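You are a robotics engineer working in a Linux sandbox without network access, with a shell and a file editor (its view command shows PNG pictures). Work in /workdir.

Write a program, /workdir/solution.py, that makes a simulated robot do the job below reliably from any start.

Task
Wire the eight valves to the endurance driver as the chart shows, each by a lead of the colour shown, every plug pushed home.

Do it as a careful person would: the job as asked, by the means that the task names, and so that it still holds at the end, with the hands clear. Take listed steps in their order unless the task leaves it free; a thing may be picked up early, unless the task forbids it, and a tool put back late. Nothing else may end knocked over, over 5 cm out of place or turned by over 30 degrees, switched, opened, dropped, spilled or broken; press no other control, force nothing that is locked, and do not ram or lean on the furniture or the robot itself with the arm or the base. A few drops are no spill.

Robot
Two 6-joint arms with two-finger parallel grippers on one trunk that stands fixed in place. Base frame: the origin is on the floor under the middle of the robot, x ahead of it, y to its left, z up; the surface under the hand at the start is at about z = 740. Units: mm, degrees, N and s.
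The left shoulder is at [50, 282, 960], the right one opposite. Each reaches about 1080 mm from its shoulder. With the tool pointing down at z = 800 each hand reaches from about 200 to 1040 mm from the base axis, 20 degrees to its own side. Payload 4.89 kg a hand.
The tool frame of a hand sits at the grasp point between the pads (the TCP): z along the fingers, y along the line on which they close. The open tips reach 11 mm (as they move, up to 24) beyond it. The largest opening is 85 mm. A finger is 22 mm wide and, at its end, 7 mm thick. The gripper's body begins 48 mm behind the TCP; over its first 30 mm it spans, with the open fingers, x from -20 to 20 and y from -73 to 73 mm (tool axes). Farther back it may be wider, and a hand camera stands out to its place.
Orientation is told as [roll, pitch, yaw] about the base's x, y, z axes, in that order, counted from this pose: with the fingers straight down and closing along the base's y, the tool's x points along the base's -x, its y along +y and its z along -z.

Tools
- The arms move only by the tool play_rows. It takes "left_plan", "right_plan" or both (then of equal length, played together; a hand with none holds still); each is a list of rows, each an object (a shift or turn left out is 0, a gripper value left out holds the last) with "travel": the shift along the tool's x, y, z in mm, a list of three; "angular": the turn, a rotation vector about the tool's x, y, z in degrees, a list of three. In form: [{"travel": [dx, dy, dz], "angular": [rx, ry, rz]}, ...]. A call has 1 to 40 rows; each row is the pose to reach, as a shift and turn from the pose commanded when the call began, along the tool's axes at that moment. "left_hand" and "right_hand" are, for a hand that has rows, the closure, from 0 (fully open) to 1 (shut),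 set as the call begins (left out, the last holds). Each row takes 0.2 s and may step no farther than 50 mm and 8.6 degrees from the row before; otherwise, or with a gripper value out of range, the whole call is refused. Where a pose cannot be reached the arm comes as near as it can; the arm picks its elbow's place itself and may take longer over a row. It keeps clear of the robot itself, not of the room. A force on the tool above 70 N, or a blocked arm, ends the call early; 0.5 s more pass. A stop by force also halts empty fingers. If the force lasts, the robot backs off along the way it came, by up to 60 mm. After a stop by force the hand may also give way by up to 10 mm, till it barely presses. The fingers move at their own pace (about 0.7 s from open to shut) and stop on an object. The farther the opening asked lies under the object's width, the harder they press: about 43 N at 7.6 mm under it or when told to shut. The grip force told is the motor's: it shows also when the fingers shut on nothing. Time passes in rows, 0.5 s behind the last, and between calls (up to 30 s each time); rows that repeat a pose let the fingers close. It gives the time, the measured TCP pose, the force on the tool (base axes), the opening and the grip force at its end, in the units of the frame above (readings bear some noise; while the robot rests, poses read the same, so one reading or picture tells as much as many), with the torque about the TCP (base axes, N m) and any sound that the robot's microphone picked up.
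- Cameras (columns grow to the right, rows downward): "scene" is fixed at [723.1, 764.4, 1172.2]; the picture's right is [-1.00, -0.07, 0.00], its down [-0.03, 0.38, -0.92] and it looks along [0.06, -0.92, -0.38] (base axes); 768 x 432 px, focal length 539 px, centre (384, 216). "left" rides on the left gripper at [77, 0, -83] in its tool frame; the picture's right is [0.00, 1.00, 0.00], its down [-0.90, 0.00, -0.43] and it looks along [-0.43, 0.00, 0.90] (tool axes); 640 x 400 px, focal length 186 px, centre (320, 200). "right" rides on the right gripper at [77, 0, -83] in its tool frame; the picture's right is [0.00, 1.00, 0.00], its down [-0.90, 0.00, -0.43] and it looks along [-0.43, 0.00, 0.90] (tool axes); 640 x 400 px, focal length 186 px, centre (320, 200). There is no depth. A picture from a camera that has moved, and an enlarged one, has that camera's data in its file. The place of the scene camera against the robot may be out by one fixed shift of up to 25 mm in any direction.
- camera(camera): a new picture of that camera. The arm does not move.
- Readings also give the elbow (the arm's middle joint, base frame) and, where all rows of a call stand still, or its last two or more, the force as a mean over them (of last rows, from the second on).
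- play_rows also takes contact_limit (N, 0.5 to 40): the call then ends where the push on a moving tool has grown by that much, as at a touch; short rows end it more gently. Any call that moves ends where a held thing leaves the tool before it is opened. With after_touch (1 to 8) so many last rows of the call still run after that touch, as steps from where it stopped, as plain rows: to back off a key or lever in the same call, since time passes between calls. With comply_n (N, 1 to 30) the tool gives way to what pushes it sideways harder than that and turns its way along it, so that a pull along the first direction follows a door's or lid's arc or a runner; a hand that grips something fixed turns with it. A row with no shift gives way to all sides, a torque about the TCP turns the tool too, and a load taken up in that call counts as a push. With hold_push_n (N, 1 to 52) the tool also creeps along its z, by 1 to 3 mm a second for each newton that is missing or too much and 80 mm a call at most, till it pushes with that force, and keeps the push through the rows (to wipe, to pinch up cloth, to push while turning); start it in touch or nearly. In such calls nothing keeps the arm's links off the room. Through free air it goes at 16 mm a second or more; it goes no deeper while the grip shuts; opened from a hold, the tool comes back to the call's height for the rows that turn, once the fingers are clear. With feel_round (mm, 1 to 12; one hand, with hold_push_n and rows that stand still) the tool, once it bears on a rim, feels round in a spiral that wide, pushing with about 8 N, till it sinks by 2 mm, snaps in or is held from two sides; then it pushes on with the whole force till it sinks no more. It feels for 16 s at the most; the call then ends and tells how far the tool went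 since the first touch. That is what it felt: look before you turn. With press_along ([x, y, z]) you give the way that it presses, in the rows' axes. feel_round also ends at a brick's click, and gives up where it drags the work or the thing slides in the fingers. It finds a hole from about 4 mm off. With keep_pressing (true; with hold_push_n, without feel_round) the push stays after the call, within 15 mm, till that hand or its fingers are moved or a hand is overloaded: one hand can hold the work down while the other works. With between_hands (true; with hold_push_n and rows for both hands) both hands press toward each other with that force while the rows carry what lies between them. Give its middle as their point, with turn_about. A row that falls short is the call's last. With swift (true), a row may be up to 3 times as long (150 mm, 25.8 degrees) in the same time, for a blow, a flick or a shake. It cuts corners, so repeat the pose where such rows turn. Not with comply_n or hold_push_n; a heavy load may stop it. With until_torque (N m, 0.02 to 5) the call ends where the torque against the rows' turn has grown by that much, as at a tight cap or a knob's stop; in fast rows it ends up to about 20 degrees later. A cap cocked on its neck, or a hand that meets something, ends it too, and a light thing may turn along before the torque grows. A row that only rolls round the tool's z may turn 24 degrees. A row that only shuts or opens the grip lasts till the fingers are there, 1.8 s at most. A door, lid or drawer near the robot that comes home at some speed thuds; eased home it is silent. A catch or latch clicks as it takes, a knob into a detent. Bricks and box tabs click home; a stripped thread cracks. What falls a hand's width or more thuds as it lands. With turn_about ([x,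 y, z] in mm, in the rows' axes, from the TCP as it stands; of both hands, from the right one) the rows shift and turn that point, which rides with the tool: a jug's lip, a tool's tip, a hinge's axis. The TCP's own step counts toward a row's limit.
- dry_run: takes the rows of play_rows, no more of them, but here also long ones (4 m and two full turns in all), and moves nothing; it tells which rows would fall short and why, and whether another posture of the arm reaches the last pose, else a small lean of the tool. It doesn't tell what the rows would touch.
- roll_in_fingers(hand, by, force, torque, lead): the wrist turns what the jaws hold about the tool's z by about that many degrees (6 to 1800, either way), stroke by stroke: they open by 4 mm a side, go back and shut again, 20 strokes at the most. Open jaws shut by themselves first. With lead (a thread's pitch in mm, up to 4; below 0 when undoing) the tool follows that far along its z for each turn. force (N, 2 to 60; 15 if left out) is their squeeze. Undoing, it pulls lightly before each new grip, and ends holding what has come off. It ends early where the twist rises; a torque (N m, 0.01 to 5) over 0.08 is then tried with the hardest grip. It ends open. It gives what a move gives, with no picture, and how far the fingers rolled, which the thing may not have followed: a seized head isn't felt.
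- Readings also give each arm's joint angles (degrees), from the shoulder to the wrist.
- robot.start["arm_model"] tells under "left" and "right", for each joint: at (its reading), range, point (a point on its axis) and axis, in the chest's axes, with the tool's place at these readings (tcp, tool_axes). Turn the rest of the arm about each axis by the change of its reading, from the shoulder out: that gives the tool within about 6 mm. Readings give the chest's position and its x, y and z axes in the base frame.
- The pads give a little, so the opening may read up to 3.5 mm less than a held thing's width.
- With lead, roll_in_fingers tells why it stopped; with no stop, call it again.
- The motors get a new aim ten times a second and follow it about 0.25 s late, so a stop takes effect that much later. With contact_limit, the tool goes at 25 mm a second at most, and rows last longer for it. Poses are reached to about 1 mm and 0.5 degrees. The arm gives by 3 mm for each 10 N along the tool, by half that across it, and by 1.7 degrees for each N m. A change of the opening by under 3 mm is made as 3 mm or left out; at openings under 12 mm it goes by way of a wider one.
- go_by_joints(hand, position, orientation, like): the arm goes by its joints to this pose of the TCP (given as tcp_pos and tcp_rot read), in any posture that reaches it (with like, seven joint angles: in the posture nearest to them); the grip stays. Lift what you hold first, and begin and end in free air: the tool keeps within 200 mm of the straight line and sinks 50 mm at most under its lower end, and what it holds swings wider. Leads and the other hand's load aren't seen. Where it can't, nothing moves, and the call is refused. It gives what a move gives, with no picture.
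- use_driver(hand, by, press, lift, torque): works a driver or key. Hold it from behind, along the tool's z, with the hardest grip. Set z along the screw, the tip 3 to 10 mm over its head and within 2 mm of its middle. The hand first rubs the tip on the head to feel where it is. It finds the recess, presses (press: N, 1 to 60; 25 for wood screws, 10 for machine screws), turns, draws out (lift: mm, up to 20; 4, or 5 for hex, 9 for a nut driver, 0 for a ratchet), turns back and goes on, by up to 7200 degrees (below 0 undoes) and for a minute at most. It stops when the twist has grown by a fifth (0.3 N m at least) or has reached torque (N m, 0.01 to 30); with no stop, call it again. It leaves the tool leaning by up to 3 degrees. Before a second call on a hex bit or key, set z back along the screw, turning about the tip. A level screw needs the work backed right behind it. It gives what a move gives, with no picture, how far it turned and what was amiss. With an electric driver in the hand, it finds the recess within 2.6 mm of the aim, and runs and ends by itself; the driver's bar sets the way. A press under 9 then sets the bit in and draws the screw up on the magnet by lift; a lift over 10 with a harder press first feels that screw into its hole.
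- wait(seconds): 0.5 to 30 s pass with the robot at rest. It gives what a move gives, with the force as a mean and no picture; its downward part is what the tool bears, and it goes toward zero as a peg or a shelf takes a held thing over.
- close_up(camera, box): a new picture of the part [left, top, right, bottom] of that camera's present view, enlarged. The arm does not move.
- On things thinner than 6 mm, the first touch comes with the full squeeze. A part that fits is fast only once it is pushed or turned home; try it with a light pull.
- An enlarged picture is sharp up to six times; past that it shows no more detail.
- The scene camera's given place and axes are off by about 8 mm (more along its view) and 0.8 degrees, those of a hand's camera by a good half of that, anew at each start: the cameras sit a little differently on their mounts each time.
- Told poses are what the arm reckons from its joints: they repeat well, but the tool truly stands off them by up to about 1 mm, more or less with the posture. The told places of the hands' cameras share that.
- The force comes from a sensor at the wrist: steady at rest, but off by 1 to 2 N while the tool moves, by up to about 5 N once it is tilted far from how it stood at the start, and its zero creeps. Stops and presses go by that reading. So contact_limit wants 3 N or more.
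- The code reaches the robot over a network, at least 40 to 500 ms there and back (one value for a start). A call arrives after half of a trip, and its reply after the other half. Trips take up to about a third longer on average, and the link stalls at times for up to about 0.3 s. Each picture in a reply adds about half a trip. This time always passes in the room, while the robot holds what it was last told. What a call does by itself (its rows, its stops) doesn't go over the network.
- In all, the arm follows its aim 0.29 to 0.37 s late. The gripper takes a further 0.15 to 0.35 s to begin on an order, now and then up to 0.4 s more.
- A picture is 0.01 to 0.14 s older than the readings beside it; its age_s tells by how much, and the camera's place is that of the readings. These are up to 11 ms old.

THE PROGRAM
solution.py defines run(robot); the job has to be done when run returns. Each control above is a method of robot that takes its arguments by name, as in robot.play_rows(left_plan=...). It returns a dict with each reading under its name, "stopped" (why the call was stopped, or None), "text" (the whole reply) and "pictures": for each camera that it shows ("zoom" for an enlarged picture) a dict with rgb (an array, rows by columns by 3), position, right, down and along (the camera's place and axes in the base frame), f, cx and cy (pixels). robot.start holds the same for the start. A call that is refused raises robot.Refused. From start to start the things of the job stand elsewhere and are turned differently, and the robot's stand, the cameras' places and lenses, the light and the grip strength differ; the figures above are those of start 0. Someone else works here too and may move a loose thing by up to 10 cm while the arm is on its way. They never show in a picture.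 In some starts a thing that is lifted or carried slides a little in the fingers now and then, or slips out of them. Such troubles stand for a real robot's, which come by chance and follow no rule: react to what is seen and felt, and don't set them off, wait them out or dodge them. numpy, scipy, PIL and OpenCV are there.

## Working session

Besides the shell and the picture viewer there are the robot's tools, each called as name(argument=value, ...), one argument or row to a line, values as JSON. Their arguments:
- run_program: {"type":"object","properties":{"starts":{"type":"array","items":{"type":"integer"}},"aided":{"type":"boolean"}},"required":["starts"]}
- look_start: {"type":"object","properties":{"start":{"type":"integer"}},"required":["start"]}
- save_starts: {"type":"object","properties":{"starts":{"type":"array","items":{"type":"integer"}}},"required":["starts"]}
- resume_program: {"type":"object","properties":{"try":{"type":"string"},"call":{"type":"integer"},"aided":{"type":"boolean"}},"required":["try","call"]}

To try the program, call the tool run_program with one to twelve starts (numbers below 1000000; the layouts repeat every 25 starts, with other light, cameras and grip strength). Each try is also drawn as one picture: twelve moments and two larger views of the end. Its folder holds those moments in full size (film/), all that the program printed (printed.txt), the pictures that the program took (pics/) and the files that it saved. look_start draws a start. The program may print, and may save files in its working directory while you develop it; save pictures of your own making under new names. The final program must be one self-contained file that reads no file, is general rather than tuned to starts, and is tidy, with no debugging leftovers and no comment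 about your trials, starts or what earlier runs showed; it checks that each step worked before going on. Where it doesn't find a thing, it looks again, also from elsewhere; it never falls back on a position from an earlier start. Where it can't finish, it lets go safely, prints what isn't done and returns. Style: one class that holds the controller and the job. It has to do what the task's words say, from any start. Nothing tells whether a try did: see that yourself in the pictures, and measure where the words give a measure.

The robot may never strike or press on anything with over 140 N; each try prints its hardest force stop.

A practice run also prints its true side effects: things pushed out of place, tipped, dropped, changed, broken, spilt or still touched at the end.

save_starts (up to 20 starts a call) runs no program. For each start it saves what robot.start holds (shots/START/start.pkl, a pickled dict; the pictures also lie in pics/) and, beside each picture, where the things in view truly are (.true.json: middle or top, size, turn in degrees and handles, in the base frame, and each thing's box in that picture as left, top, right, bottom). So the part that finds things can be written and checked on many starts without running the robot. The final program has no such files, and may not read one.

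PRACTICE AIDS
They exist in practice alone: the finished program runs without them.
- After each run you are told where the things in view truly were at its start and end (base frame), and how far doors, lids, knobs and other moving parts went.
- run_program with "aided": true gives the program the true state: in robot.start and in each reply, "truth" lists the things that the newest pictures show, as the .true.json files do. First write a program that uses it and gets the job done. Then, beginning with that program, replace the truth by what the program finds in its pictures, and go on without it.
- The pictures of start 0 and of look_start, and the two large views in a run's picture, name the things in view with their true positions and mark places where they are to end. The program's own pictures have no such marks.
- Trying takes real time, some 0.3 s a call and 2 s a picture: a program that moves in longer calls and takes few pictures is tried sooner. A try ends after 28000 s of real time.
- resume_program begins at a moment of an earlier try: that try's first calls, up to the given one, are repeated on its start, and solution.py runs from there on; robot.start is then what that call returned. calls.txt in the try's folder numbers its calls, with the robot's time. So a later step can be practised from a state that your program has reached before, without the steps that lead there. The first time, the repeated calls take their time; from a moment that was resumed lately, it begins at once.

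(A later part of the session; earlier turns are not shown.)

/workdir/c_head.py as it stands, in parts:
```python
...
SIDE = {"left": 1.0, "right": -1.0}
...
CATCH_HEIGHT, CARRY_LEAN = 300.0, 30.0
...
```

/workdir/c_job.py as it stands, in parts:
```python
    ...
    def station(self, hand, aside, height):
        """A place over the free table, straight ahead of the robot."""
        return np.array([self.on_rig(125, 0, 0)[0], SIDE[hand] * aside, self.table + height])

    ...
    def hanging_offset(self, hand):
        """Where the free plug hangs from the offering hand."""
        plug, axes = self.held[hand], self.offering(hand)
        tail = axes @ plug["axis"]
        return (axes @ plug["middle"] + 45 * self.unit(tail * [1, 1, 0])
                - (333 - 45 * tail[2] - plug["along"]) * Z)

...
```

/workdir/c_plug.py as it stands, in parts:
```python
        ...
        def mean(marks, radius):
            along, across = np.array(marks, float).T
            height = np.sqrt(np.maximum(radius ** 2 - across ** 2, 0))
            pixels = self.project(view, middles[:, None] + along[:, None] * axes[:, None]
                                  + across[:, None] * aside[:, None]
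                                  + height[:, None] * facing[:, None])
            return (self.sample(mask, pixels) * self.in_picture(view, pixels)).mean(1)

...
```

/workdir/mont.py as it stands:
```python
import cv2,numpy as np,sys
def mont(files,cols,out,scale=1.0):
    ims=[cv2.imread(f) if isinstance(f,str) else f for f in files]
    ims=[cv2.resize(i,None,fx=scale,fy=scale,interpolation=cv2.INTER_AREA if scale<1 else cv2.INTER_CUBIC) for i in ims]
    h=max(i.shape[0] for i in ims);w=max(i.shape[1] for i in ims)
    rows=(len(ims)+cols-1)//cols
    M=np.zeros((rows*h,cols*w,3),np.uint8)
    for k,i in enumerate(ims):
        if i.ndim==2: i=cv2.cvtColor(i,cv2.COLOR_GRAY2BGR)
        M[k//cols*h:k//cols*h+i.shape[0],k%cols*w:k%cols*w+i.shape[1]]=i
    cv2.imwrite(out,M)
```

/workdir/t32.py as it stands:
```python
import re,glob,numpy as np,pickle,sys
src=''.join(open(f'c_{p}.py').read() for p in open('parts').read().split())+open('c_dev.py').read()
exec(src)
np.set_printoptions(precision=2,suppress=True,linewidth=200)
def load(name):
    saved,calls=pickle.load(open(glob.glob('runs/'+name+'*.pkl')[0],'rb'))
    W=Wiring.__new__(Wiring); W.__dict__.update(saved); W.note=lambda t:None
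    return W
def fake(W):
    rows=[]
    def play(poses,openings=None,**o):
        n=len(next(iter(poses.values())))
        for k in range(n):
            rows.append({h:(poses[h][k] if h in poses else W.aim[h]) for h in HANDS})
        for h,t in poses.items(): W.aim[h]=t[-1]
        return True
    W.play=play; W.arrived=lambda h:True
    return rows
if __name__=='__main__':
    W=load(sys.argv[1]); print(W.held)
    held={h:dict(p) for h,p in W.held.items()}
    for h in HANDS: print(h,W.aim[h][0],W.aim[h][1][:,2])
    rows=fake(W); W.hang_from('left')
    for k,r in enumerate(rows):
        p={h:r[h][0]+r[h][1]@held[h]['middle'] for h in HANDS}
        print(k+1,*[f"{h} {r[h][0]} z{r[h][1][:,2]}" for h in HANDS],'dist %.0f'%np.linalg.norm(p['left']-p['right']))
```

```bash
cd /workdir && cat runs/023_start2016/log.txt | cut -c1-420; python - <<'E'
import glob
from mont import mont
fs=sorted(glob.glob('runs/023_start2016/r*.png'))
print(fs)
mont(fs,3,'v/a.png',0.66)
E
```

```text
[1212 c709 s0] row 5 ok True left [ 853.6   51.8 1113.1] F [ 0.7  1.5 -0.3] M [-0.15, 0.06, -0.18] j [17.1, 36.2, 0.0, 62.9, 137.6, 93.6, -14.4] right [ 835.   -77.2 1238.7] F [-0.6  0.6 -1.8] M [0.09, -0.28, -0.08] j [13.5, 27.1, 0.0, 77.8, 172.5, 85.6, -21.5]
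[1214 c713 s0] row 8 ok True left [ 839.7   85.6 1156.1] F [ 11.9 -27.2 -15.3] M [3.74, 0.8, 1.3] j [17.6, 32.1, 0.0, 64.9, 137.3, 102.2, -20.3] right [ 828.6  -87.6 1202.5] F [-10.8  28.1  13.9] M [0.24, -0.58, 0.75] j [11.8, 27.4, 0.0, 83.8, 180.0, 81.8, -22.8]
[1216 c717 s0] row 10 ok True left [ 837.1   77.4 1183.2] F [ 16.7 -33.6 -34.5] M [4.97, 0.45, 1.77] j [18.7, 32.0, 0.0, 61.5, 134.3, 103.9, -21.8] right [ 824.6  -76.5 1186.3] F [-16.5  35.   31.6] M [0.39, -1.11, 0.77] j [11.9, 29.9, 0.0, 86.5, 190.6, 79.4, -19.5]
[1218 c721 s0] row 11 ok True left [ 838.2   69.7 1197.5] F [ 17.2 -31.  -44.5] M [4.95, 0.1, 1.68] j [19.3, 32.6, 0.0, 58.6, 132.0, 104.4, -21.5] right [ 822.9  -64.9 1179.4] F [-16.9  31.9  42.5] M [0.48, -1.31, 0.88] j [12.6, 32.4, 0.0, 86.9, 198.1, 78.9, -16.2]
[1220 c722 s0] row 12 ok True left [ 840.1   61.2 1210.3] F [ 17.8 -27.7 -59.1] M [5.16, -0.4, 1.6] j [19.9, 33.6, 0.0, 55.3, 129.7, 104.9, -21.5] right [ 820.7  -53.4 1175.2] F [-17.5  28.1  57.5] M [0.58, -1.47, 0.88] j [13.3, 35.0, 0.0, 86.6, 205.1, 78.5, -12.8]
[1221 c726 s0] row 13 ok False left [ 841.6   63.7 1210.3] F [ 0.3 -2.4 -5.3] M [0.41, -0.11, 0.03] j [20.5, 34.5, 0.0, 53.7, 128.2, 107.4, -21.3] right [ 820.3  -46.9 1172.5] F [-2.2  3.6  3.2] M [0.24, -0.48, -0.04] j [13.6, 36.5, 0.0, 86.2, 208.6, 78.4, -11.6]
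[1221 c729 s0] clock: 1221.3
left_tcp_pos: [841.6, 63.7, 1210.3]
left_tcp_rot: [31.4, -31.1, -44.3]
left_force: [0.3, -2.4, -5.3]
left_moment: [0.41, -0.11, 0.03]
left_width: 14.8
left_finger_force: 33.9
left_joint angles: [20.5, 34.5, 0.0, 53.7, 128.2, 107.4, -21.3]
left_elbow: [283.1, 329.9, 1310.1]
right_tcp_pos: [820.3, -46.9, 1172.5]
right_tcp_rot: [-69.3, -78.5, 94.9]
right_force: [-2.2, 3.6, 3.2]
right_moment: [0.24, -0.48, -0.04]
right_width: 2.9
right_finger_force: 33.3
right_joint angles: [13.6, 36.5, 0.0, 86.2, 208.6, 78.4, -11.6]
right_elbow: [304.1, -352.8, 1301.9]
left joints allow a turn about the tool's z of: [150.0, -190.0]
right joints allow a turn about the tool's z of: [180.0, -160.0]
chest position: [-0.0, 0.8, 959.9]
chest axes: [[1.0, 0.0007, 0.0], [-0.0007, 1.0, -0.0009], [0.0, 0.0009, 1.0]]
stops so far: 1, the hardest at 72 N
stopped in row 1 (left hand): the force on the tool passed its limit at 72 N (the readings are from after the stop); the commanded pose is now the measured one
[1221 c729 s0] TROUBLE Trouble('the arm was stopped on its way: stopped in row 1 (left hand): the force on the tool passed its limit at 72 N (the readings are from after the stop); the commanded pose is now the measured one') [14.8, 2.9]
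['runs/023_start2016/r05_left.png', 'runs/023_start2016/r05_right.png', 'runs/023_start2016/r05_scene.png', 'runs/023_start2016/r08_left.png', 'runs/023_start2016/r08_right.png', 'runs/023_start2016/r08_scene.png', 'runs/023_start2016/r10_left.png', 'runs/023_start2016/r10_right.png', 'runs/023_start2016/r10_scene.png', 'runs/023_start2016/r12_left.png', 'runs/023_start2016/r12_right.png', 'runs/023_start2016/r12_scene.png', 'runs/023_start2016/r13_left.png', 'runs/023_start2016/r13_right.png', 'runs/023_start2016/r13_scene.png']
```

View /workdir/v/a.png

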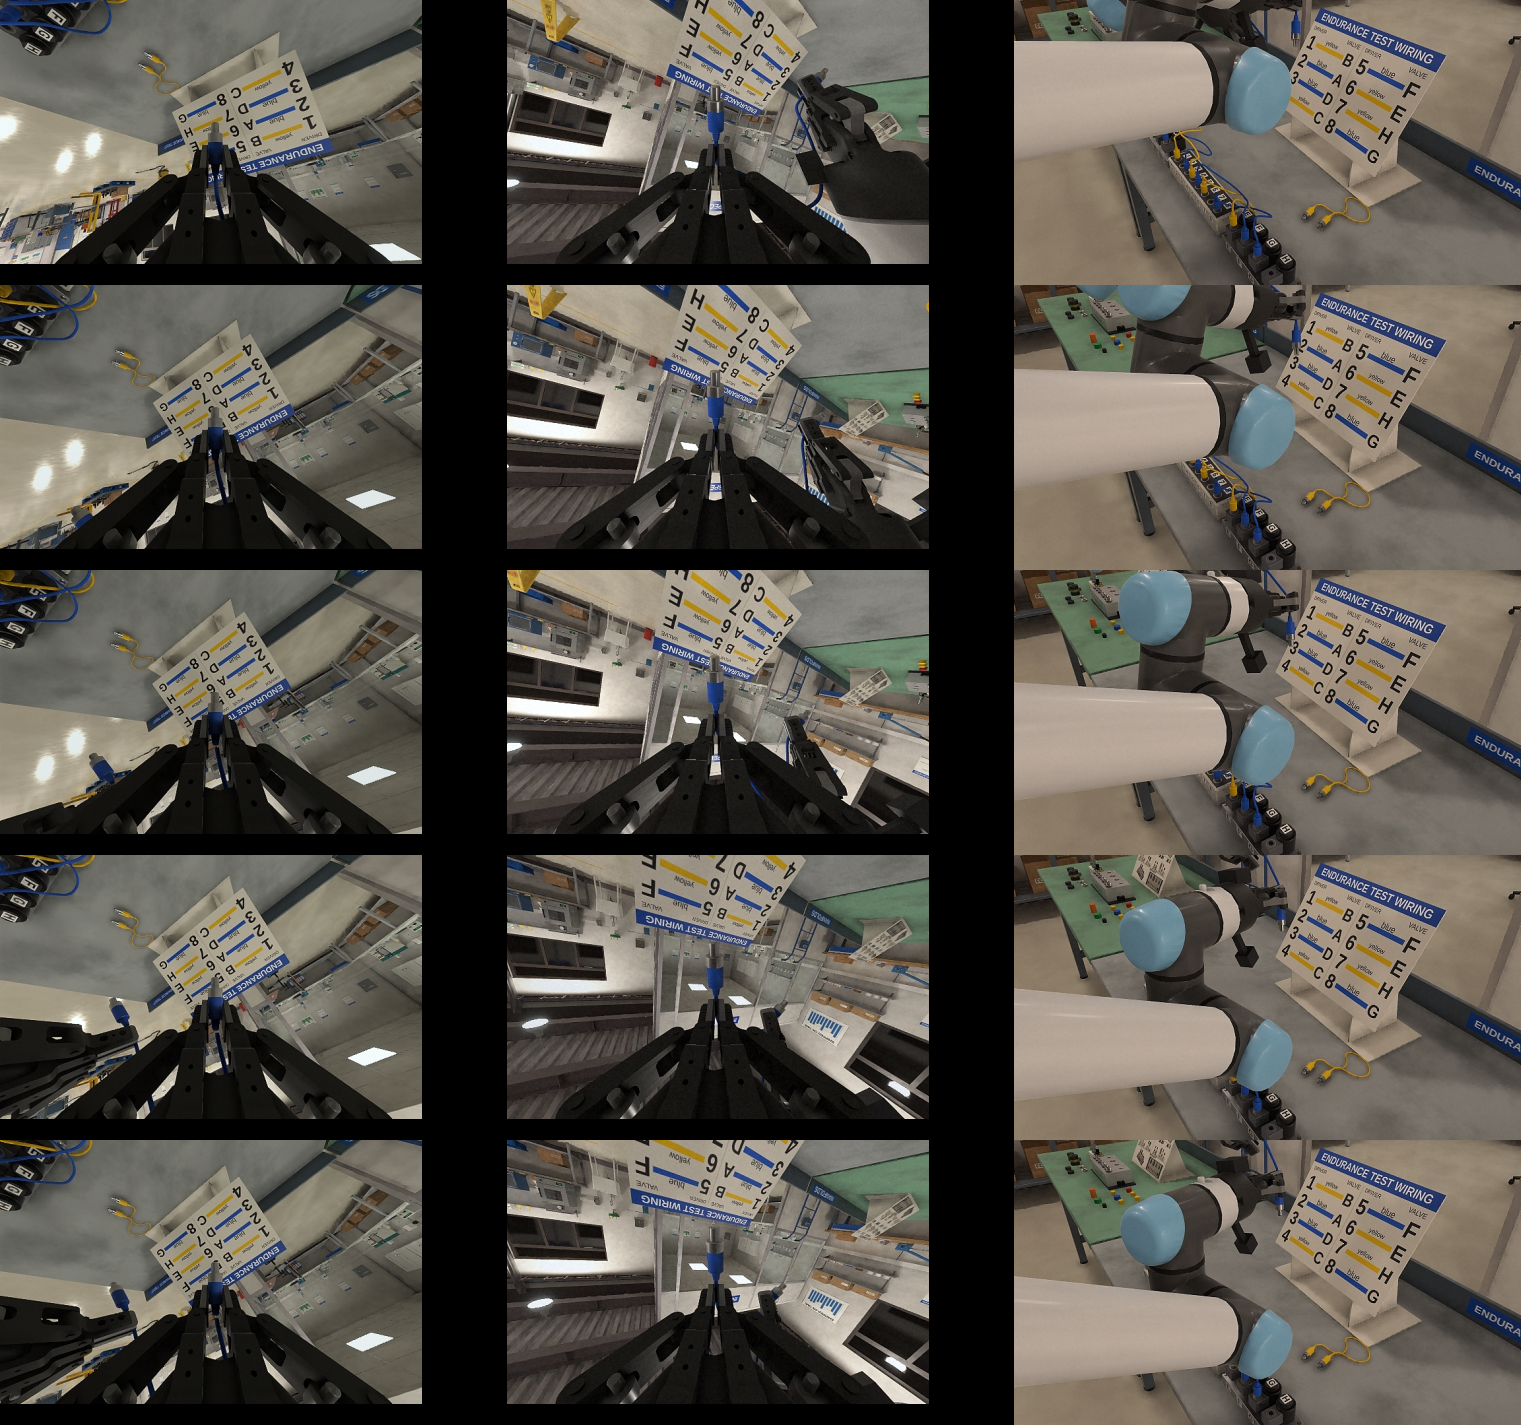

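```bash
cd /workdir && sed -n 500,545p runs/022_start2002/log.txt | cut -c1-220; sed -n 332,392p runs/022_start218/log.txt | cut -c1-220; ls runs/022_start2002/n*.jpg runs/022_start218/n*.jpg | tr '\n' ' '
```

```text
[1474 c872 s0] TROUBLE Trouble('the lead slipped out of the fingers') [0.0, 70.5]
[1478 c875 s0] regroup [0.0, 70.5] []
[1478 c875 s0] STEP (5, 0, 'blue') held [] ready [] plugged [1, 2, 3, 4, 6, 7, 8, 9, 10, 11, 12, 13, 14, 15]
[1480 c878 s0] survey right cost 9.5 along 5 at [817.94 -81.68 745.93] hd 18 pitch -10 room [32.52 32.52] bend 94 open 26.0 blue [813.19 -83.22 745.93] [ 0.95  0.31 -0.02] tip [783.97 -92.63 746.54] s0.98 f0.69
[1485 c880 s0] hover right cost 24.3 along 5 at [817.35 -82.15 746.82] hd 17 pitch -10 room [32.52 32.52] bend 1 open 26.0 blue [812.58 -83.65 746.82] [ 0.95  0.3  -0.01] tip [783.29 -92.84 747.12] s1.00 f0.78
[1490 c883 s0] down [-0.13 -0.3  -0.23] None
[1491 c884 s0] width 14.0
[1496 c885 s0] STEP (5, 0, 'blue') held ['right'] ready [] plugged [1, 2, 3, 4, 6, 7, 8, 9, 10, 11, 12, 13, 14, 15]
[1503 c888 s0] hanging blue [ 903.89  -29.98 1045.73] [ 0.33 -0.11  0.94] tip [ 893.84  -26.46 1016.94] s0.86 f0.92
[1503 c889 s0] hanging blue [ 876.35   19.45 1047.85] [ 0.34 -0.16  0.93] tip [ 865.84   24.37 1019.43] s0.89 f0.75
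[1503 c890 s0] hanging blue [ 900.37  -28.9  1044.68] [ 0.34 -0.12  0.93] tip [ 889.91  -25.31 1016.04] s0.92 f0.89
[1513 c892 s0] hanging blue [ 888.75   -3.07 1045.  ] [ 0.3  -0.15  0.94] tip [ 879.47    1.65 1016.12] s0.95 f0.79
[1513 c893 s0] hanging blue [ 886.73   -3.43 1044.85] [ 0.3  -0.13  0.94] tip [ 877.38    0.56 1015.88] s0.90 f0.78
[1513 c894 s0] hanging blue [ 886.86   -3.6  1044.76] [ 0.31 -0.13  0.94] tip [ 877.23    0.46 1015.9 ] s0.90 f0.80
[1517 c896 s0] hanging blue [ 889.     -4.43 1043.78] [ 0.38 -0.16  0.91] tip [ 877.46    0.33 1015.73] s1.00 f0.91
[1517 c897 s0] hanging blue [ 889.78   -4.9  1043.48] [ 0.39 -0.16  0.91] tip [ 877.95    0.03 1015.58] s1.00 f0.93
[1517 c898 s0] hanging blue [ 890.01   -4.98 1043.43] [ 0.39 -0.16  0.91] tip [ 878.13   -0.02 1015.56] s1.00 f0.92
[1521 c900 s0] hanging blue [ 889.08   -4.38 1043.53] [ 0.37 -0.16  0.92] tip [ 877.67    0.38 1015.43] s1.00 f0.94
[1523 c902 s0] held left blue [ 4.84 -1.17 15.01] [-0.81 -0.02 -0.58] tip [29.78 -0.6  32.91] s0.75 f0.99 width 14.0
[1523 c902 s0] STEP (5, 0, 'blue') held ['right', 'left'] ready ['left'] plugged [1, 2, 3, 4, 6, 7, 8, 9, 10, 11, 12, 13, 14, 15]
[1532 c905 s0] SHORT [('right', ([ 789.6,  -27.7, 1026.3]), ([ 789.49,  -27.39, 1019.45]))]
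[1534 c908 s0] hanging blue [ 707.31  -35.99 1032.52] [0.37 0.45 0.81] tip [ 695.85  -49.66 1007.53] s0.79 f0.96
[1534 c909 s0] hanging None
[1534 c910 s0] hanging None
[1534 c911 s0] hanging blue [ 707.38  -35.86 1032.45] [0.37 0.45 0.81] tip [ 695.96  -49.57 1007.47] s0.95 f0.94
[1534 c912 s0] hanging None
[1534 c913 s0] hanging None
[1534 c914 s0] hanging blue [ 707.41  -35.84 1032.42] [0.37 0.45 0.81] tip [ 695.98  -49.62 1007.48] s0.94 f0.92
[1542 c915 s0] SHORT [('right', ([ 656.4,  -60.1, 1055.4]), ([ 650.96,  -60.48, 1047.31]))]
[1543 c917 s0] hanging None
[1543 c918 s0] hanging None
[1543 c919 s0] hanging None
[1543 c919 s0] TROUBLE Trouble('the hanging plug is not in sight') [14.0, 74.0]
[1548 c922 s0] regroup [14.0, 74.0] ['left']
[1552 c923 s0] SHORT [('right', ([ 667.6, -390.7, 1057.4]), ([ 669.95, -390.29, 1070.29]))]
[1553 c924 s0] STEP (5, 0, 'blue') held ['left'] ready ['left'] plugged [1, 2, 3, 4, 6, 7, 8, 9, 10, 11, 12, 13, 14, 15]
[1558 c927 s0] hanging blue [ 822.88  -67.27 1033.65] [0.08 0.18 0.98] tip [ 820.29  -72.79 1003.56] s0.96 f0.85
[1558 c928 s0] hanging blue [ 872.51   87.44 1025.78] [-0.07 -0.35  0.93] tip [874.58  98.2  997.11] s0.84 f0.91
[1558 c929 s0] hanging blue [ 777.87  -33.8  1032.78] [0.23 0.07 0.97] tip [ 770.93  -35.89 1002.94] s0.99 f0.92
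[1568 c931 s0] hanging blue [ 842.    -16.03 1021.76] [ 0.02 -0.    1.  ] tip [841.24 -15.94 991.07] s1.00 f0.94
[1568 c932 s0] hanging blue [ 847.44   38.05 1019.79] [ 0.   -0.2   0.98] tip [847.39  44.07 989.69] s0.92 f0.83
[1568 c933 s0] hanging blue [ 820.65  -16.77 1023.37] [ 0.08 -0.01  1.  ] tip [818.11 -16.33 992.78] s0.94 f0.89
[1578 c935 s0] hanging blue [ 866.58   17.24 1019.63] [-0.06 -0.13  0.99] tip [868.57  21.17 989.25] s1.00 f1.00
[1578 c936 s0] hanging blue [ 827.84   10.27 1020.65] [ 0.06 -0.11  0.99] tip [826.13  13.58 990.18] s0.94 f0.85
[1578 c937 s0] hanging blue [ 855.47   12.14 1019.59] [-0.03 -0.12  0.99] tip [856.47  15.71 989.12] s1.00 f0.99
[1588 c939 s0] hanging blue [ 844.29   11.75 1019.79] [ 0.01 -0.11  0.99] tip [844.08  15.18 989.28] s0.98 f0.95
[1003 c585 s0] held left blue [ 4.9   0.91 16.5 ] [-0.82 -0.01 -0.57] tip [30.05  1.2  34.09] s0.00 f0.94 width 14.1
[1003 c585 s0] FAULT inner_over lead 5
[1011 c589 s0] TROUBLE Trouble('the lead slipped out of the fingers') [6.9, 23.1]
[1015 c592 s0] regroup [6.9, 23.1] ['left']
[1015 c592 s0] STEP (8, 13, 'blue') held ['left'] ready [] plugged [1, 2, 3, 4, 6, 7, 9, 11, 12, 13, 14]
[1031 c599 s0] SOUND ['heard: pop']
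[1037 c601 s0] STEP (8, 13, 'blue') held ['left', 'right'] ready ['right'] plugged [1, 2, 3, 4, 6, 7, 9, 11, 12, 14]
[1046 c604 s0] SHORT [('left', ([ 800.1,   23.2, 1035.1]), ([ 800.88,   23.1 , 1029.12]))]
[1049 c607 s0] hanging None
[1049 c608 s0] hanging None
[1049 c609 s0] hanging blue [ 715.19   40.28 1032.31] [ 0.38 -0.39  0.84] tip [ 703.63   52.21 1006.5 ] s0.84 f0.90
[1049 c610 s0] hanging None
[1049 c611 s0] hanging None
[1049 c612 s0] hanging blue [ 715.13   37.53 1031.71] [ 0.37 -0.39  0.84] tip [ 703.88   49.6  1005.83] s0.84 f0.88
[1049 c613 s0] hanging None
[1049 c614 s0] hanging None
[1049 c615 s0] hanging blue [ 715.47   35.96 1031.13] [ 0.36 -0.39  0.85] tip [ 704.44   47.92 1005.09] s0.81 f0.86
[1058 c616 s0] SHORT [('left', ([ 664.2,   61.1, 1054.6]), ([ 659.03,   62.65, 1046.62]))]
[1059 c617 s0] SHORT [('left', ([ 660.1,   62.1, 1050. ]), ([ 659.03,   62.65, 1046.62]))]
[1061 c619 s0] hanging None
[1061 c620 s0] hanging None
[1061 c621 s0] hanging blue [805.03 -27.9  959.56] [-0.41 -0.9   0.16] tip [817.51  -0.27 954.73] s0.65 f0.70
[1061 c622 s0] hanging None
[1061 c623 s0] hanging blue [807.16 -28.46 959.06] [-0.37 -0.92  0.14] tip [818.64  -0.33 954.63] s0.67 f0.67
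[1061 c624 s0] hanging None
[1061 c625 s0] hanging blue [806.34 -28.01 959.3 ] [-0.38 -0.91  0.15] tip [817.99   0.03 954.78] s0.65 f0.67
[1068 c626 s0] SHORT [('left', ([788.1, -32.3, 954.2]), ([793.33, -33.24, 967.91]))]
[1069 c628 s0] hanging None
[1069 c629 s0] hanging None
[1069 c629 s0] TROUBLE Trouble('the hanging plug is not in sight') [69.9, 14.7]
[1074 c632 s0] regroup [69.9, 14.7] ['right']
[1077 c633 s0] STEP (8, 13, 'blue') held ['right'] ready ['right'] plugged [1, 2, 3, 4, 6, 7, 9, 11, 12, 14]
[1082 c636 s0] hanging blue [ 841.55  -10.58 1021.79] [-0.06  0.17  0.98] tip [843.51 -15.74 991.59] s0.98 f0.87
[1082 c637 s0] hanging blue [ 841.56  -10.53 1021.82] [-0.07  0.17  0.98] tip [843.6  -15.77 991.64] s0.98 f0.87
[1082 c638 s0] hanging blue [ 841.58  -10.53 1021.76] [-0.06  0.17  0.98] tip [843.54 -15.71 991.56] s0.98 f0.89
[1085 c640 s0] hanging blue [ 840.81   -8.75 1022.24] [-0.07  0.18  0.98] tip [842.92 -14.28 992.12] s1.00 f0.90
[1085 c641 s0] hanging blue [ 840.85   -9.01 1022.32] [-0.07  0.18  0.98] tip [843.08 -14.67 992.23] s1.00 f0.89
[1085 c642 s0] hanging blue [ 840.83   -8.98 1022.31] [-0.07  0.18  0.98] tip [842.99 -14.52 992.2 ] s1.00 f0.87
[1089 c644 s0] hanging blue [ 840.84   -9.11 1022.15] [-0.07  0.17  0.98] tip [842.86 -14.42 991.98] s1.00 f0.94
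[1092 c646 s0] held left blue [ 3.35  0.88 15.73] [-0.84  0.01 -0.54] tip [29.18  0.44 32.31] s0.91 f0.96 width 14.7
[1092 c646 s0] STEP (8, 13, 'blue') held ['right', 'left'] ready ['right', 'left'] plugged [1, 2, 3, 4, 6, 7, 9, 11, 12, 14]
[1096 c648 s0] held left blue [ 2.95  0.86 16.01] [-0.82  0.01 -0.57] tip [28.2   0.49 33.47] s0.89 f1.00 width 14.7
[1096 c649 s0] held right blue [ 4.43  0.1  13.86] [-0.82  0.   -0.57] tip [29.59  0.06 31.46] s0.00 f0.97 width 14.7
[1104 c652 s0] held right blue [ 4.4   0.11 13.89] [-0.82  0.   -0.57] tip [29.63  0.06 31.39] s0.87 f0.97 width 14.7
[1108 c654 s0] push 13 0 0 3.0: off [ 0.28 -0.14  6.3 ] F [-1.1  2.   6. ] False
[1110 c655 s0] push 13 0 0 -7.0: off [ 0.28 -0.14  0.4 ] F [-3.6  0.9 14.6] True
[1111 c656 s0] push 13 0 0 1.9: off [ 0.58 -0.14  0.5 ] F [-0.8  3.3 -3.4] False
[1118 c659 s0] STEP (8, 13, 'blue') held ['left'] ready ['left'] plugged [1, 2, 3, 4, 6, 7, 9, 11, 12, 13, 14]
[1122 c662 s0] held left blue [ 2.96  0.85 16.  ] [-0.82  0.01 -0.57] tip [28.28  0.7  33.36] s0.87 f0.99 width 14.7
[1127 c664 s0] push 8 0 0 3.0: off [ 0.69 -0.18  6.18] F [ 0.7 -1.7  6.9] False
[1128 c665 s0] push 8 0 0 -7.0: off [ 0.49 -0.28  0.28] F [ 0.8 -1.3 13.5] True
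[1130 c666 s0] push 8 0 0 1.8: off [ 0.69 -0.38  0.38] F [ 3.7 -1.7 -2. ] False
[1136 c669 s0] STEP (8, 13, 'blue') held [] ready [] plugged [1, 2, 3, 4, 6, 7, 8, 9, 11, 12, 13, 14]
[1139 c671 s0] seated {1: 1.0, 2: 1.0, 3: 1.0, 4: 1.0, 6: 1.0, 7: 1.0}
[1139 c672 s0] seated {9: 1.0, 11: 1.0, 12: 1.0, 13: 1.0, 14: 1.0}
[1139 c672 s0] STEP (5, 0, 'blue') held [] ready [] plugged [1, 2, 3, 4, 6, 7, 8, 9, 11, 12, 13, 14]
[1142 c675 s0] survey right cost 12.8 along 0 at [811.24  60.74 747.96] hd -46 pitch -5 room [32.52 32.52] bend 78 open 26.0 blue [811.24  60.74 747.96] [ 0.7  -0.71 -0.01] tip [789.74  82.66 748.12] s0.89 f0.79
[1147 c677 s0] hover right cost 98.2 along -7 at [805.11  64.95 747.94] hd -45 pitch -10 room [32.52  1.15] bend 4 open 22.0 blue [810.05  59.98 747.94] [ 0.7  -0.71 -0.01] tip [788.42  81.76 748.37] s0.93 f0.75
[1152 c680 s0] down [ 1.87 -1.38 12.81] stopped in row 4 (right hand): the force on the tool changed by as much as was asked; the commanded pose now lies on the row's line, as far along as the tool got
[1152 c680 s0] TROUBLE Trouble('a finger landed on something') [0.0, 21.9]
[1155 c682 s0] regroup [0.0, 21.9] []
runs/022_start2002/n001_fault.jpg runs/022_start2002/n002_trouble.jpg runs/022_start2002/n003_unplugged.jpg runs/022_start2002/n004_fault.jpg runs/022_start2002/n005_trouble.jpg runs/022_start2002/n006_fault.jpg runs/022_start2002/n007_trouble.jpg runs/022_start2002/n008_fault.jpg runs/022_start2002/n009_trouble.jpg runs/022_start2002/n010_fault.jpg runs/022_start2002/n011_trouble.jpg runs/022_start2002/n012_fault.jpg runs/022_start2002/n013_trouble.jpg runs/022_start2002/n014_trouble.jpg runs/022_start2002/n015_fault.jpg runs/022_start2002/n016_trouble.jpg runs/022_start2002/n017_unplugged.jpg runs/022_start2002/n018_fault.jpg runs/022_start2002/n019_trouble.jpg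 runs/022_start2002/n020_trouble.jpg runs/022_start218/n001_fault.jpg runs/022_start218/n002_trouble.jpg runs/022_start218/n003_fault.jpg runs/022_start218/n004_trouble.jpg runs/022_start218/n005_fault.jpg runs/022_start218/n006_trouble.jpg runs/022_start218/n007_fault.jpg runs/022_start218/n008_trouble.jpg runs/022_start218/n009_fault.jpg runs/022_start218/n010_trouble.jpg runs/022_start218/n011_fault.jpg runs/022_start218/n012_trouble.jpg runs/022_start218/n013_unplugged.jpg runs/022_start218/n014_trouble.jpg runs/022_start218/n015_trouble.jpg runs/022_start218/n016_fault.jpg runs/022_start218/n017_trouble.jpg runs/022_start218/n018_trouble.jpg runs/022_start218/n019_trouble.jpg runs/022_start218/n020_trouble.jpg runs/022_start218/n021_trouble.jpg runs/022_start218/n022_trouble.jpg runs/022_start218/n023_trouble.jpg runs/022_start218/n024_trouble.jpg runs/022_start218/n025_fault.jpg runs/022_start218/n026_trouble.jpg runs/022_start218/n027_unplugged.jpg 
```

```bash
cd /workdir && python - <<'E'
import glob,re,cv2
from mont import mont
def around(d,lo,hi):
    fs=[f for f in glob.glob(d+'/pics/*.png') if lo<=int(f.split('/')[-1].split('_')[0])<=hi]
    fs.sort(key=lambda f:int(f.split('/')[-1].split('_')[0])); return fs
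for d in ('runs/022_start2002','runs/022_start218'):
    print(sorted(int(f.split('/')[-1].split('_')[0]) for f in glob.glob(d+'/pics/*scene.png')))
a=around('runs/022_start2002',0,99999); i=[k for k,f in enumerate(a) if 'scene' in f][-1]
b=around('runs/022_start218',0,99999); j=[k for k,f in enumerate(b) if 'scene' in f][14]
print(a[i],b[j])
mont([a[i-10],a[i-7],a[i-2],a[i],b[j-18],b[j-16],b[j-7],b[j]],4,'v/a.png',0.6)
E
```

```text
[0, 96, 98, 114, 174, 176, 345, 347, 435, 437, 586, 588, 702, 704, 729, 858, 860, 873, 927, 929, 976]
[0, 41, 44, 204, 206, 290, 292, 423, 425, 525, 527, 643, 645, 656, 685, 737, 754, 756, 767, 810, 870, 880, 890, 900, 919, 992, 994, 1007]
runs/022_start2002/pics/976_scene.png runs/022_start218/pics/685_scene.png
```

View /workdir/v/a.png

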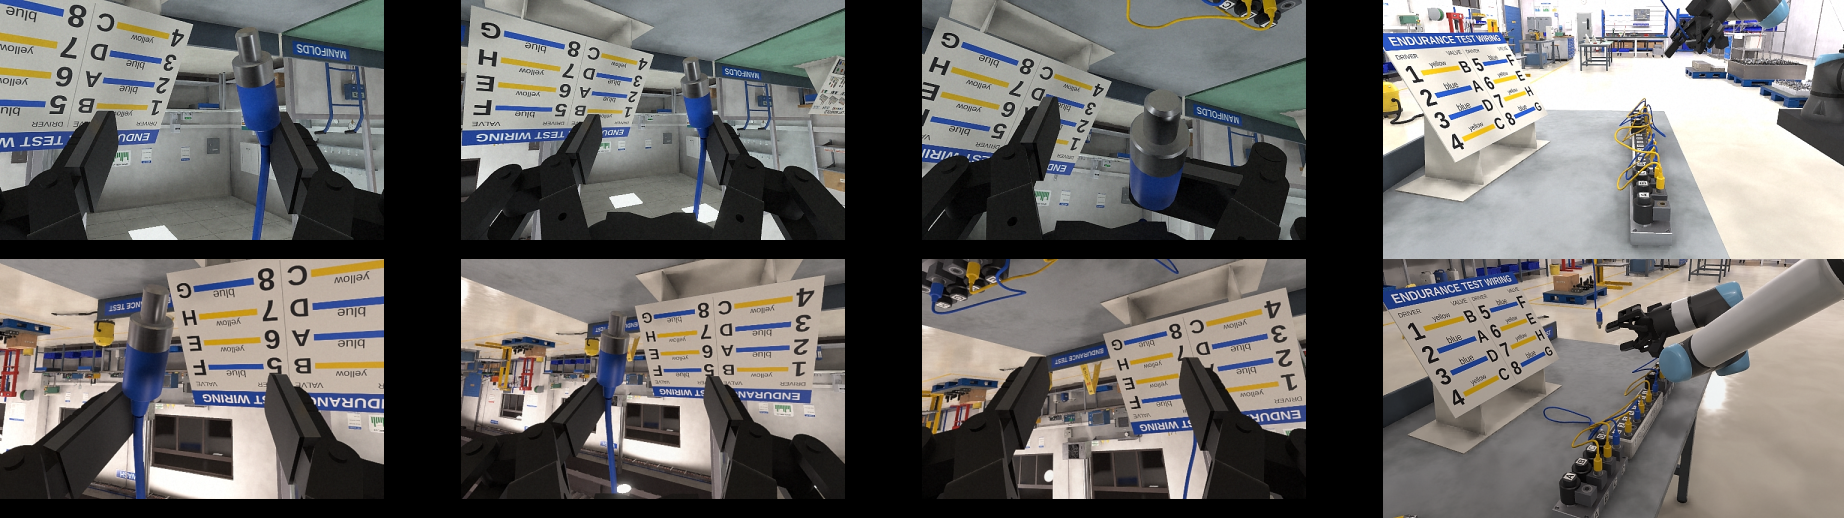

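```bash
cd /workdir && sed -n 455,485p runs/022_start2023/log.txt | cut -c1-260; sed -n 556,580p runs/022_start2023/log.txt | cut -c1-260; grep -n "stop" runs/022_start2023/printed.txt runs/022_start2023/calls.txt | head; ls runs/022_start2023/n*.jpg | tr '\n' ' '; sed -n 462,522p runs/022_start218/log.txt | grep -v "hanging None" | cut -c1-240
```

```text
[1231 c766 s0] push 2 0 0 1.6: off [ 0.56 -0.05  0.21] F [-1.   2.7 -1.4] False
[1236 c769 s0] STEP (7, 2, 'yellow') held ['right'] ready ['right'] plugged [0, 1, 2, 3, 4, 5, 6, 8, 9, 11, 12, 13, 14]
[1240 c772 s0] held right yellow [ 4.64 -0.26 16.99] [-0.85 -0.   -0.53] tip [30.66 -0.24 33.28] s0.89 f0.97 width 14.1
[1245 c774 s0] push 7 0 0 3.0: off [ 0.3  -0.42  5.62] F [-1.9  2.   8.1] False
[1247 c775 s0] push 7 0 0 -7.0: off [-0.1  -0.42 -0.08] F [-2.1  2.1 14.8] True
[1248 c776 s0] push 7 0 0 1.4: off [ 0.4  -0.22  0.12] F [-0.7  3.2 -1.5] False
[1254 c779 s0] STEP (7, 2, 'yellow') held [] ready [] plugged [0, 1, 2, 3, 4, 5, 6, 7, 8, 9, 11, 12, 13, 14]
[1256 c781 s0] seated {0: 1.0, 1: 1.0, 2: 1.0, 3: 1.0, 4: 1.0, 5: 1.0, 6: 1.0, 7: 1.0}
[1256 c782 s0] seated {9: 1.0, 11: 0.9, 12: 1.0, 13: 1.0, 14: 1.0}
[1256 c782 s0] STEP (10, 15, 'yellow') held [] ready [] plugged [0, 1, 2, 3, 4, 5, 6, 7, 8, 9, 11, 12, 13, 14]
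[1261 c788 s0] survey right cost 92.2 along 92.4 at [706.01  29.88 742.8 ] hd -18 pitch -15 room [37.9 37.9] bend 31 open 15.2 yellow [780.21 -21.22 747.2 ] [-0.65  0.75 -0.14] tip [800.13 -44.16 751.58] s0.77 f0.52
[1267 c789 s0] SHORT [('right', ([714.2,  29.6, 837.5]), ([711.92,  27.98, 827.13]))]
[1269 c790 s0] SHORT [('right', ([713.6,  33.3, 830.5]), ([711.92,  27.98, 827.13]))]
[1270 c791 s0] SHORT [('right', ([712.7,  30.9, 829.8]), ([711.92,  27.98, 827.13]))]
[1270 c792 s0] TROUBLE Trouble('the lead is no longer there') [0.0, 70.1]
[1273 c794 s0] regroup [0.0, 70.4] []
[1277 c796 s0] SHORT [('right', ([ 711. ,   26.5, 1014.4]), ([ 712.3,   30.5, 1030.3]))]
[1278 c797 s0] STEP (10, 15, 'yellow') held [] ready [] plugged [0, 1, 2, 3, 4, 5, 6, 7, 8, 9, 11, 12, 13, 14]
[1281 c800 s0] survey right cost 70.6 along 83.4 at [741.67  11.93 742.8 ] hd 30 pitch -15 room [37.9  21.86] bend 93 open 15.2 yellow [792.18 -33.36 747.18] [-0.37  0.93  0.01] tip [803.58 -61.86 746.94] s0.97 f0.84
[1285 c802 s0] TROUBLE Trouble('the lead is no longer there') [0.0, 60.2]
[1288 c804 s0] regroup [0.0, 59.5] []
[1292 c806 s0] STEP (10, 15, 'yellow') held [] ready [] plugged [0, 1, 2, 3, 4, 5, 6, 7, 8, 9, 11, 12, 13, 14]
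[1295 c809 s0] survey right cost 73.8 along 5 at [790.06 -28.97 747.34] hd -68 pitch 0 room [32.52  3.39] bend 92 open 22.0 yellow [791.93 -33.6  747.34] [-0.37  0.93 -0.01] tip [803.4  -62.08 747.66] s0.95 f0.80
[1301 c811 s0] hover right cost 25.7 along 0 at [792.39 -34.24 747.08] hd -68 pitch 0 room [32.52 18.99] bend 20 open 26.0 yellow [792.39 -34.24 747.08] [-0.38  0.93  0.01] tip [804.02 -62.65 746.68] s1.00 f0.88
[1306 c814 s0] down [ 0.51 -0.16 11.5 ] stopped in row 4 (right hand): the force on the tool changed by as much as was asked; the commanded pose now lies on the row's line, as far along as the tool got
[1306 c814 s0] TROUBLE Trouble('a finger landed on something') [0.0, 25.9]
[1308 c816 s0] regroup [0.0, 25.9] []
[1312 c818 s0] STEP (10, 15, 'yellow') held [] ready [] plugged [0, 1, 2, 3, 4, 5, 6, 7, 8, 9, 11, 12, 13, 14]
[1314 c821 s0] survey right cost 23.4 along -7 at [806.21 -42.72 746.31] hd -50 pitch -15 room [32.52 16.25] bend 73 open 24.8 yellow [801.7  -37.37 746.31] [-0.64  0.76  0.15] tip [821.25 -60.59 741.76] s1.00 f0.69
[1319 c823 s0] hover right cost 35.1 along -7 at [806.9  -44.83 747.58] hd -53 pitch -15 room [32.52 32.52] bend 12 open 26.0 yellow [802.74 -39.21 747.58] [-0.59  0.8   0.01] tip [821.   -63.88 747.15] s1.00 f0.81
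[1324 c826 s0] down [-0.6  -0.37 -0.23] None
[1542 c947 s0] seated {0: 1.0, 1: 1.0, 2: 1.0, 3: 1.0, 4: 1.0, 5: 1.0, 6: 0.38, 7: 1.0}
[1542 c948 s0] seated {9: 1.0, 10: 1.0, 11: 1.0, 12: 1.0, 13: 1.0, 14: 1.0, 15: 1.0}
[1544 c950 s0] seated {6: 0.28}
[1544 c951 s0] seated {}
[1546 c953 s0] seated {6: 0.22}
[1546 c954 s0] seated {}
[1546 c954 s0] TROUBLE Trouble('a plug has come out') [23.0, 22.4]
[1549 c956 s0] regroup [23.0, 22.4] []
[1549 c956 s0] STEP (6, 3, 'blue') held [] ready [] plugged [0, 1, 2, 3, 4, 5, 7, 8, 9, 10, 11, 12, 13, 14, 15]
[1562 c962 s0] SOUND ['heard: pop']
[1570 c963 s0] SOUND ['heard: pop']
[1588 c967 s0] SOUND ['heard: thud']
[1588 c967 s0] TROUBLE Trouble('the lead has caught on something') [49.9, 22.4]
[1590 c969 s0] regroup [49.9, 22.4] []
[1594 c971 s0] STEP (6, 3, 'blue') held [] ready [] plugged [0, 1, 2, 4, 5, 7, 8, 9, 10, 11, 12, 13, 14, 15]
[1597 c972 s0] SOUND ['heard: thud']
[1597 c974 s0] survey left cost 8.1 along 0 at [893.71 240.31 745.48] hd -33 pitch 0 room [14.93 32.52] bend -81 open 24.2 blue [893.71 240.31 745.48] [ 0.84 -0.54 -0.  ] tip [867.91 256.95 745.62] s0.90 f0.77
[1602 c976 s0] hover left cost 7.7 along 0 at [893.01 240.19 746.68] hd -33 pitch 0 room [22.74 32.52] bend -86 open 26.0 blue [893.01 240.19 746.68] [ 0.83 -0.55 -0.02] tip [867.39 257.08 747.38] s1.00 f0.74
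[1606 c979 s0] down [ 0.29  0.11 -0.2 ] None
[1608 c980 s0] width 14.7
[1613 c981 s0] SOUND ['heard: pop']
[1613 c981 s0] STEP (6, 3, 'blue') held ['left'] ready [] plugged [0, 1, 2, 4, 5, 7, 8, 9, 10, 11, 12, 13, 14, 15]
[1620 c984 s0] hanging blue [ 875.47    5.25 1046.  ] [-0.46 -0.32  0.83] tip [ 889.58   15.04 1020.56] s0.97 f0.82
[1620 c985 s0] hanging None
[1620 c986 s0] hanging None
runs/022_start2023/n001_fault.jpg runs/022_start2023/n002_trouble.jpg runs/022_start2023/n003_fault.jpg runs/022_start2023/n004_trouble.jpg runs/022_start2023/n005_unplugged.jpg runs/022_start2023/n006_fault.jpg runs/022_start2023/n007_trouble.jpg runs/022_start2023/n008_fault.jpg runs/022_start2023/n009_trouble.jpg runs/022_start2023/n010_fault.jpg runs/022_start2023/n011_trouble.jpg runs/022_start2023/n012_fault.jpg runs/022_start2023/n013_trouble.jpg runs/022_start2023/n014_trouble.jpg runs/022_start2023/n015_trouble.jpg runs/022_start2023/n016_fault.jpg runs/022_start2023/n017_trouble.jpg runs/022_start2023/n018_trouble.jpg runs/022_start2023/n019_trouble.jpg runs/022_start2023/n020_trouble.jpg runs/022_start2023/n021_fault.jpg runs/022_start2023/n022_trouble.jpg runs/022_start2023/n023_unplugged.jpg runs/022_start2023/n024_trouble.jpg runs/022_start2023/n025_trouble.jpg runs/022_start2023/n026_trouble.jpg runs/022_start2023/n027_unplugged.jpg [1369 c803 s0] down [-0.75 -0.56 -0.69] None
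[1370 c804 s0] width 2.7
[1375 c805 s0] STEP (5, 0, 'blue') held ['right'] ready [] plugged [1, 2, 3, 4, 6, 7, 8, 9, 10, 11, 12, 13, 14, 15]
[1382 c811 s0] TROUBLE Trouble('the hanging plug is not in sight') [70.5, 2.4]
[1389 c814 s0] regroup [70.5, 2.4] ['right']
[1391 c815 s0] STEP (5, 0, 'blue') held ['right'] ready [] plugged [1, 2, 3, 4, 6, 7, 8, 9, 10, 11, 12, 13, 14, 15]
[1396 c821 s0] TROUBLE Trouble('the hanging plug is not in sight') [70.5, 2.4]
[1402 c824 s0] regroup [70.5, 2.4] ['right']
[1405 c825 s0] STEP (5, 0, 'blue') held ['right'] ready [] plugged [1, 2, 3, 4, 6, 7, 8, 9, 10, 11, 12, 13, 14, 15]
[1409 c831 s0] TROUBLE Trouble('the hanging plug is not in sight') [70.5, 2.4]
[1415 c834 s0] regroup [70.5, 2.4] ['right']
[1418 c835 s0] STEP (5, 0, 'blue') held ['right'] ready [] plugged [1, 2, 3, 4, 6, 7, 8, 9, 10, 11, 12, 13, 14, 15]
[1422 c841 s0] TROUBLE Trouble('the hanging plug is not in sight') [70.5, 2.4]
[1429 c844 s0] regroup [70.5, 2.4] ['right']
[1431 c845 s0] STEP (5, 0, 'blue') held ['right'] ready [] plugged [1, 2, 3, 4, 6, 7, 8, 9, 10, 11, 12, 13, 14, 15]
[1436 c850 s0] hanging blue [ 906.05   -4.66 1057.56] [-0.74  0.67 -0.05] tip [ 928.89  -25.1  1059.19] s0.60 f0.61
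[1436 c853 s0] hanging blue [ 905.92   -4.52 1057.53] [-0.74  0.67 -0.05] tip [ 928.73  -25.01 1059.22] s0.59 f0.62
[1436 c856 s0] hanging blue [ 905.47   -4.31 1057.5 ] [-0.75  0.66 -0.05] tip [ 928.37  -24.69 1059.13] s0.59 f0.62
[1444 c860 s0] TROUBLE Trouble('the hanging plug is not in sight') [70.5, 2.4]
[1449 c863 s0] regroup [70.5, 2.4] ['right']
[1465 c869 s0] STEP (5, 0, 'blue') held [] ready [] plugged [1, 2, 3, 4, 6, 7, 8, 9, 10, 11, 12, 13, 14, 15]
[1467 c872 s0] survey right cost 72.6 along -7 at [ 859.28 -141.23  746.34] hd 89 pitch 0 room [ 3.53 32.52] bend 117 open 22.0 blue [ 859.16 -148.23  746.34] [-0.02 -1.    0.03] tip [ 859.66 -117.54  745.48] s0.93 f0.86
[1473 c874 s0] hover right cost 72.4 along -7 at [ 859.03 -141.22  746.27] hd 89 pitch 0 room [ 3.57 32.52] bend 120 open 22.0 blue [ 858.88 -148.22  746.27] [-0.02 -1.    0.02] tip [ 859.52 -117.54  745.68] s1.00 f0.80
[1478 c877 s0] down [ 0.57 -2.03 -0.04] None
[1480 c878 s0] width 14.1
[1485 c879 s0] STEP (5, 0, 'blue') held ['right'] ready [] plugged [1, 2, 3, 4, 6, 7, 8, 9, 10, 11, 12, 13, 14, 15]
[1493 c882 s0] hanging blue [ 840.12  -73.98 1065.15] [-0.5   0.04  0.86] tip [ 855.61  -75.24 1038.67] s0.97 f0.89
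[1493 c883 s0] hanging blue [ 839.25  -73.53 1065.09] [-0.51  0.04  0.86] tip [ 854.82  -74.82 1038.67] s0.96 f0.86
[1493 c884 s0] hanging blue [ 840.41  -74.18 1065.19] [-0.5   0.04  0.86] tip [ 855.9   -75.49 1038.72] s0.97 f0.91
[1497 c886 s0] hanging blue [ 839.76  -73.63 1065.34] [-0.53  0.05  0.85] tip [ 856.09  -75.02 1039.37] s1.00 f0.74
[1497 c887 s0] hanging blue [ 839.47  -73.43 1065.26] [-0.53  0.05  0.85] tip [ 855.82  -74.82 1039.31] s1.00 f0.93
[1497 c888 s0] hanging blue [ 839.16  -73.29 1065.29] [-0.52  0.04  0.85] tip [ 855.23  -74.6  1039.17] s1.00 f0.71
[1501 c890 s0] hanging blue [ 839.33  -73.07 1064.44] [-0.49  0.02  0.87] tip [ 854.41  -73.84 1037.71] s0.98 f0.94
[1503 c892 s0] held left blue [ 3.9   0.81 15.72] [-0.8  -0.01 -0.6 ] tip [28.55  1.05 34.02] s0.85 f0.96 width 14.7
[1503 c892 s0] STEP (5, 0, 'blue') held ['right', 'left'] ready ['left'] plugged [1, 2, 3, 4, 6, 7, 8, 9, 10, 11, 12, 13, 14, 15]
[1509 c893 s0] SHORT [('left', ([ 835.9,   84.4, 1237. ]), ([ 835.92,   43.22, 1345.34])), ('right', ([ 845.4,  -71.6, 1137.8]), ([ 869.11,    6.29, 1043.64]))]
```

```bash
cd /workdir && cat > t33.py <<'E'
exec(open('t32.py').read().split("if __name__")[0])
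D=[];B=[]
for d in sorted(glob.glob('runs/022_*')):
    L=open(d+'/log.txt').read().split('\n')
    for i,l in enumerate(L):
        m=re.match(r"\[\d+ c(\d+) s0\] STEP .* held \['(\w+)', '(\w+)'\] ready \['(\w+)'\]",l)
        if m:
            W=load(f"{d[5:]}/ck_{int(m[1]):04d}"); hand=m[4]
            off=W.hanging_offset(hand); exp=W.station(hand,abs(off[1]),CATCH_HEIGHT-off[2])+off
            last=None
            for x in L[i+1:]:
                if 'hanging' in x and 'None' not in x and 'TROUBLE' not in x: last=np.array(re.search(r'(?:blue|yellow) \[(.*?)\]',x)[1].split(),float)
                if 'STEP' in x or 'TROUBLE' in x: break
            if last is not None and 'STEP' in x: D.append((last-exp)*[1,SIDE[hand],1])
D=np.array(D);print(len(D),D.mean(0),D.std(0),np.percentile(D,[0,10,50,90,100],axis=0))
for d in sorted(glob.glob('runs/021_*')):
    for l in open(d+'/log.txt'):
        m=re.search(r'(?:hover|survey) (\w+) cost (\S+) along (\S+) at \[(.*?)\] hd (\S+) pitch (\S+)',l)
        if m: B.append((float(m[4].split()[0])-710-50-40*abs(np.sin(np.radians(float(m[5])))),float(m[4].split()[0]),float(m[5])))
print(np.array(sorted(B)[:8]))
E
python t33.py
```

```text
51 [4.65 3.39 5.6 ] [16.44 17.49 24.94] [[-46.49  -9.78 -90.69]
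 [-25.62  -8.92   0.97]
 [  6.39  -5.47  10.25]
 [ 25.36  36.01  18.  ]
 [ 33.42  50.88  29.62]]
[[ 26.7  806.7   30.  ]
 [ 27.01 807.01  30.  ]
 [ 30.07 803.09  19.  ]
 [ 30.36 802.72  18.  ]
 [ 35.49 802.44 -10.  ]
 [ 36.92 803.18  -9.  ]
 [ 37.31 806.99  14.  ]
 [ 40.29 807.92  11.  ]]
```

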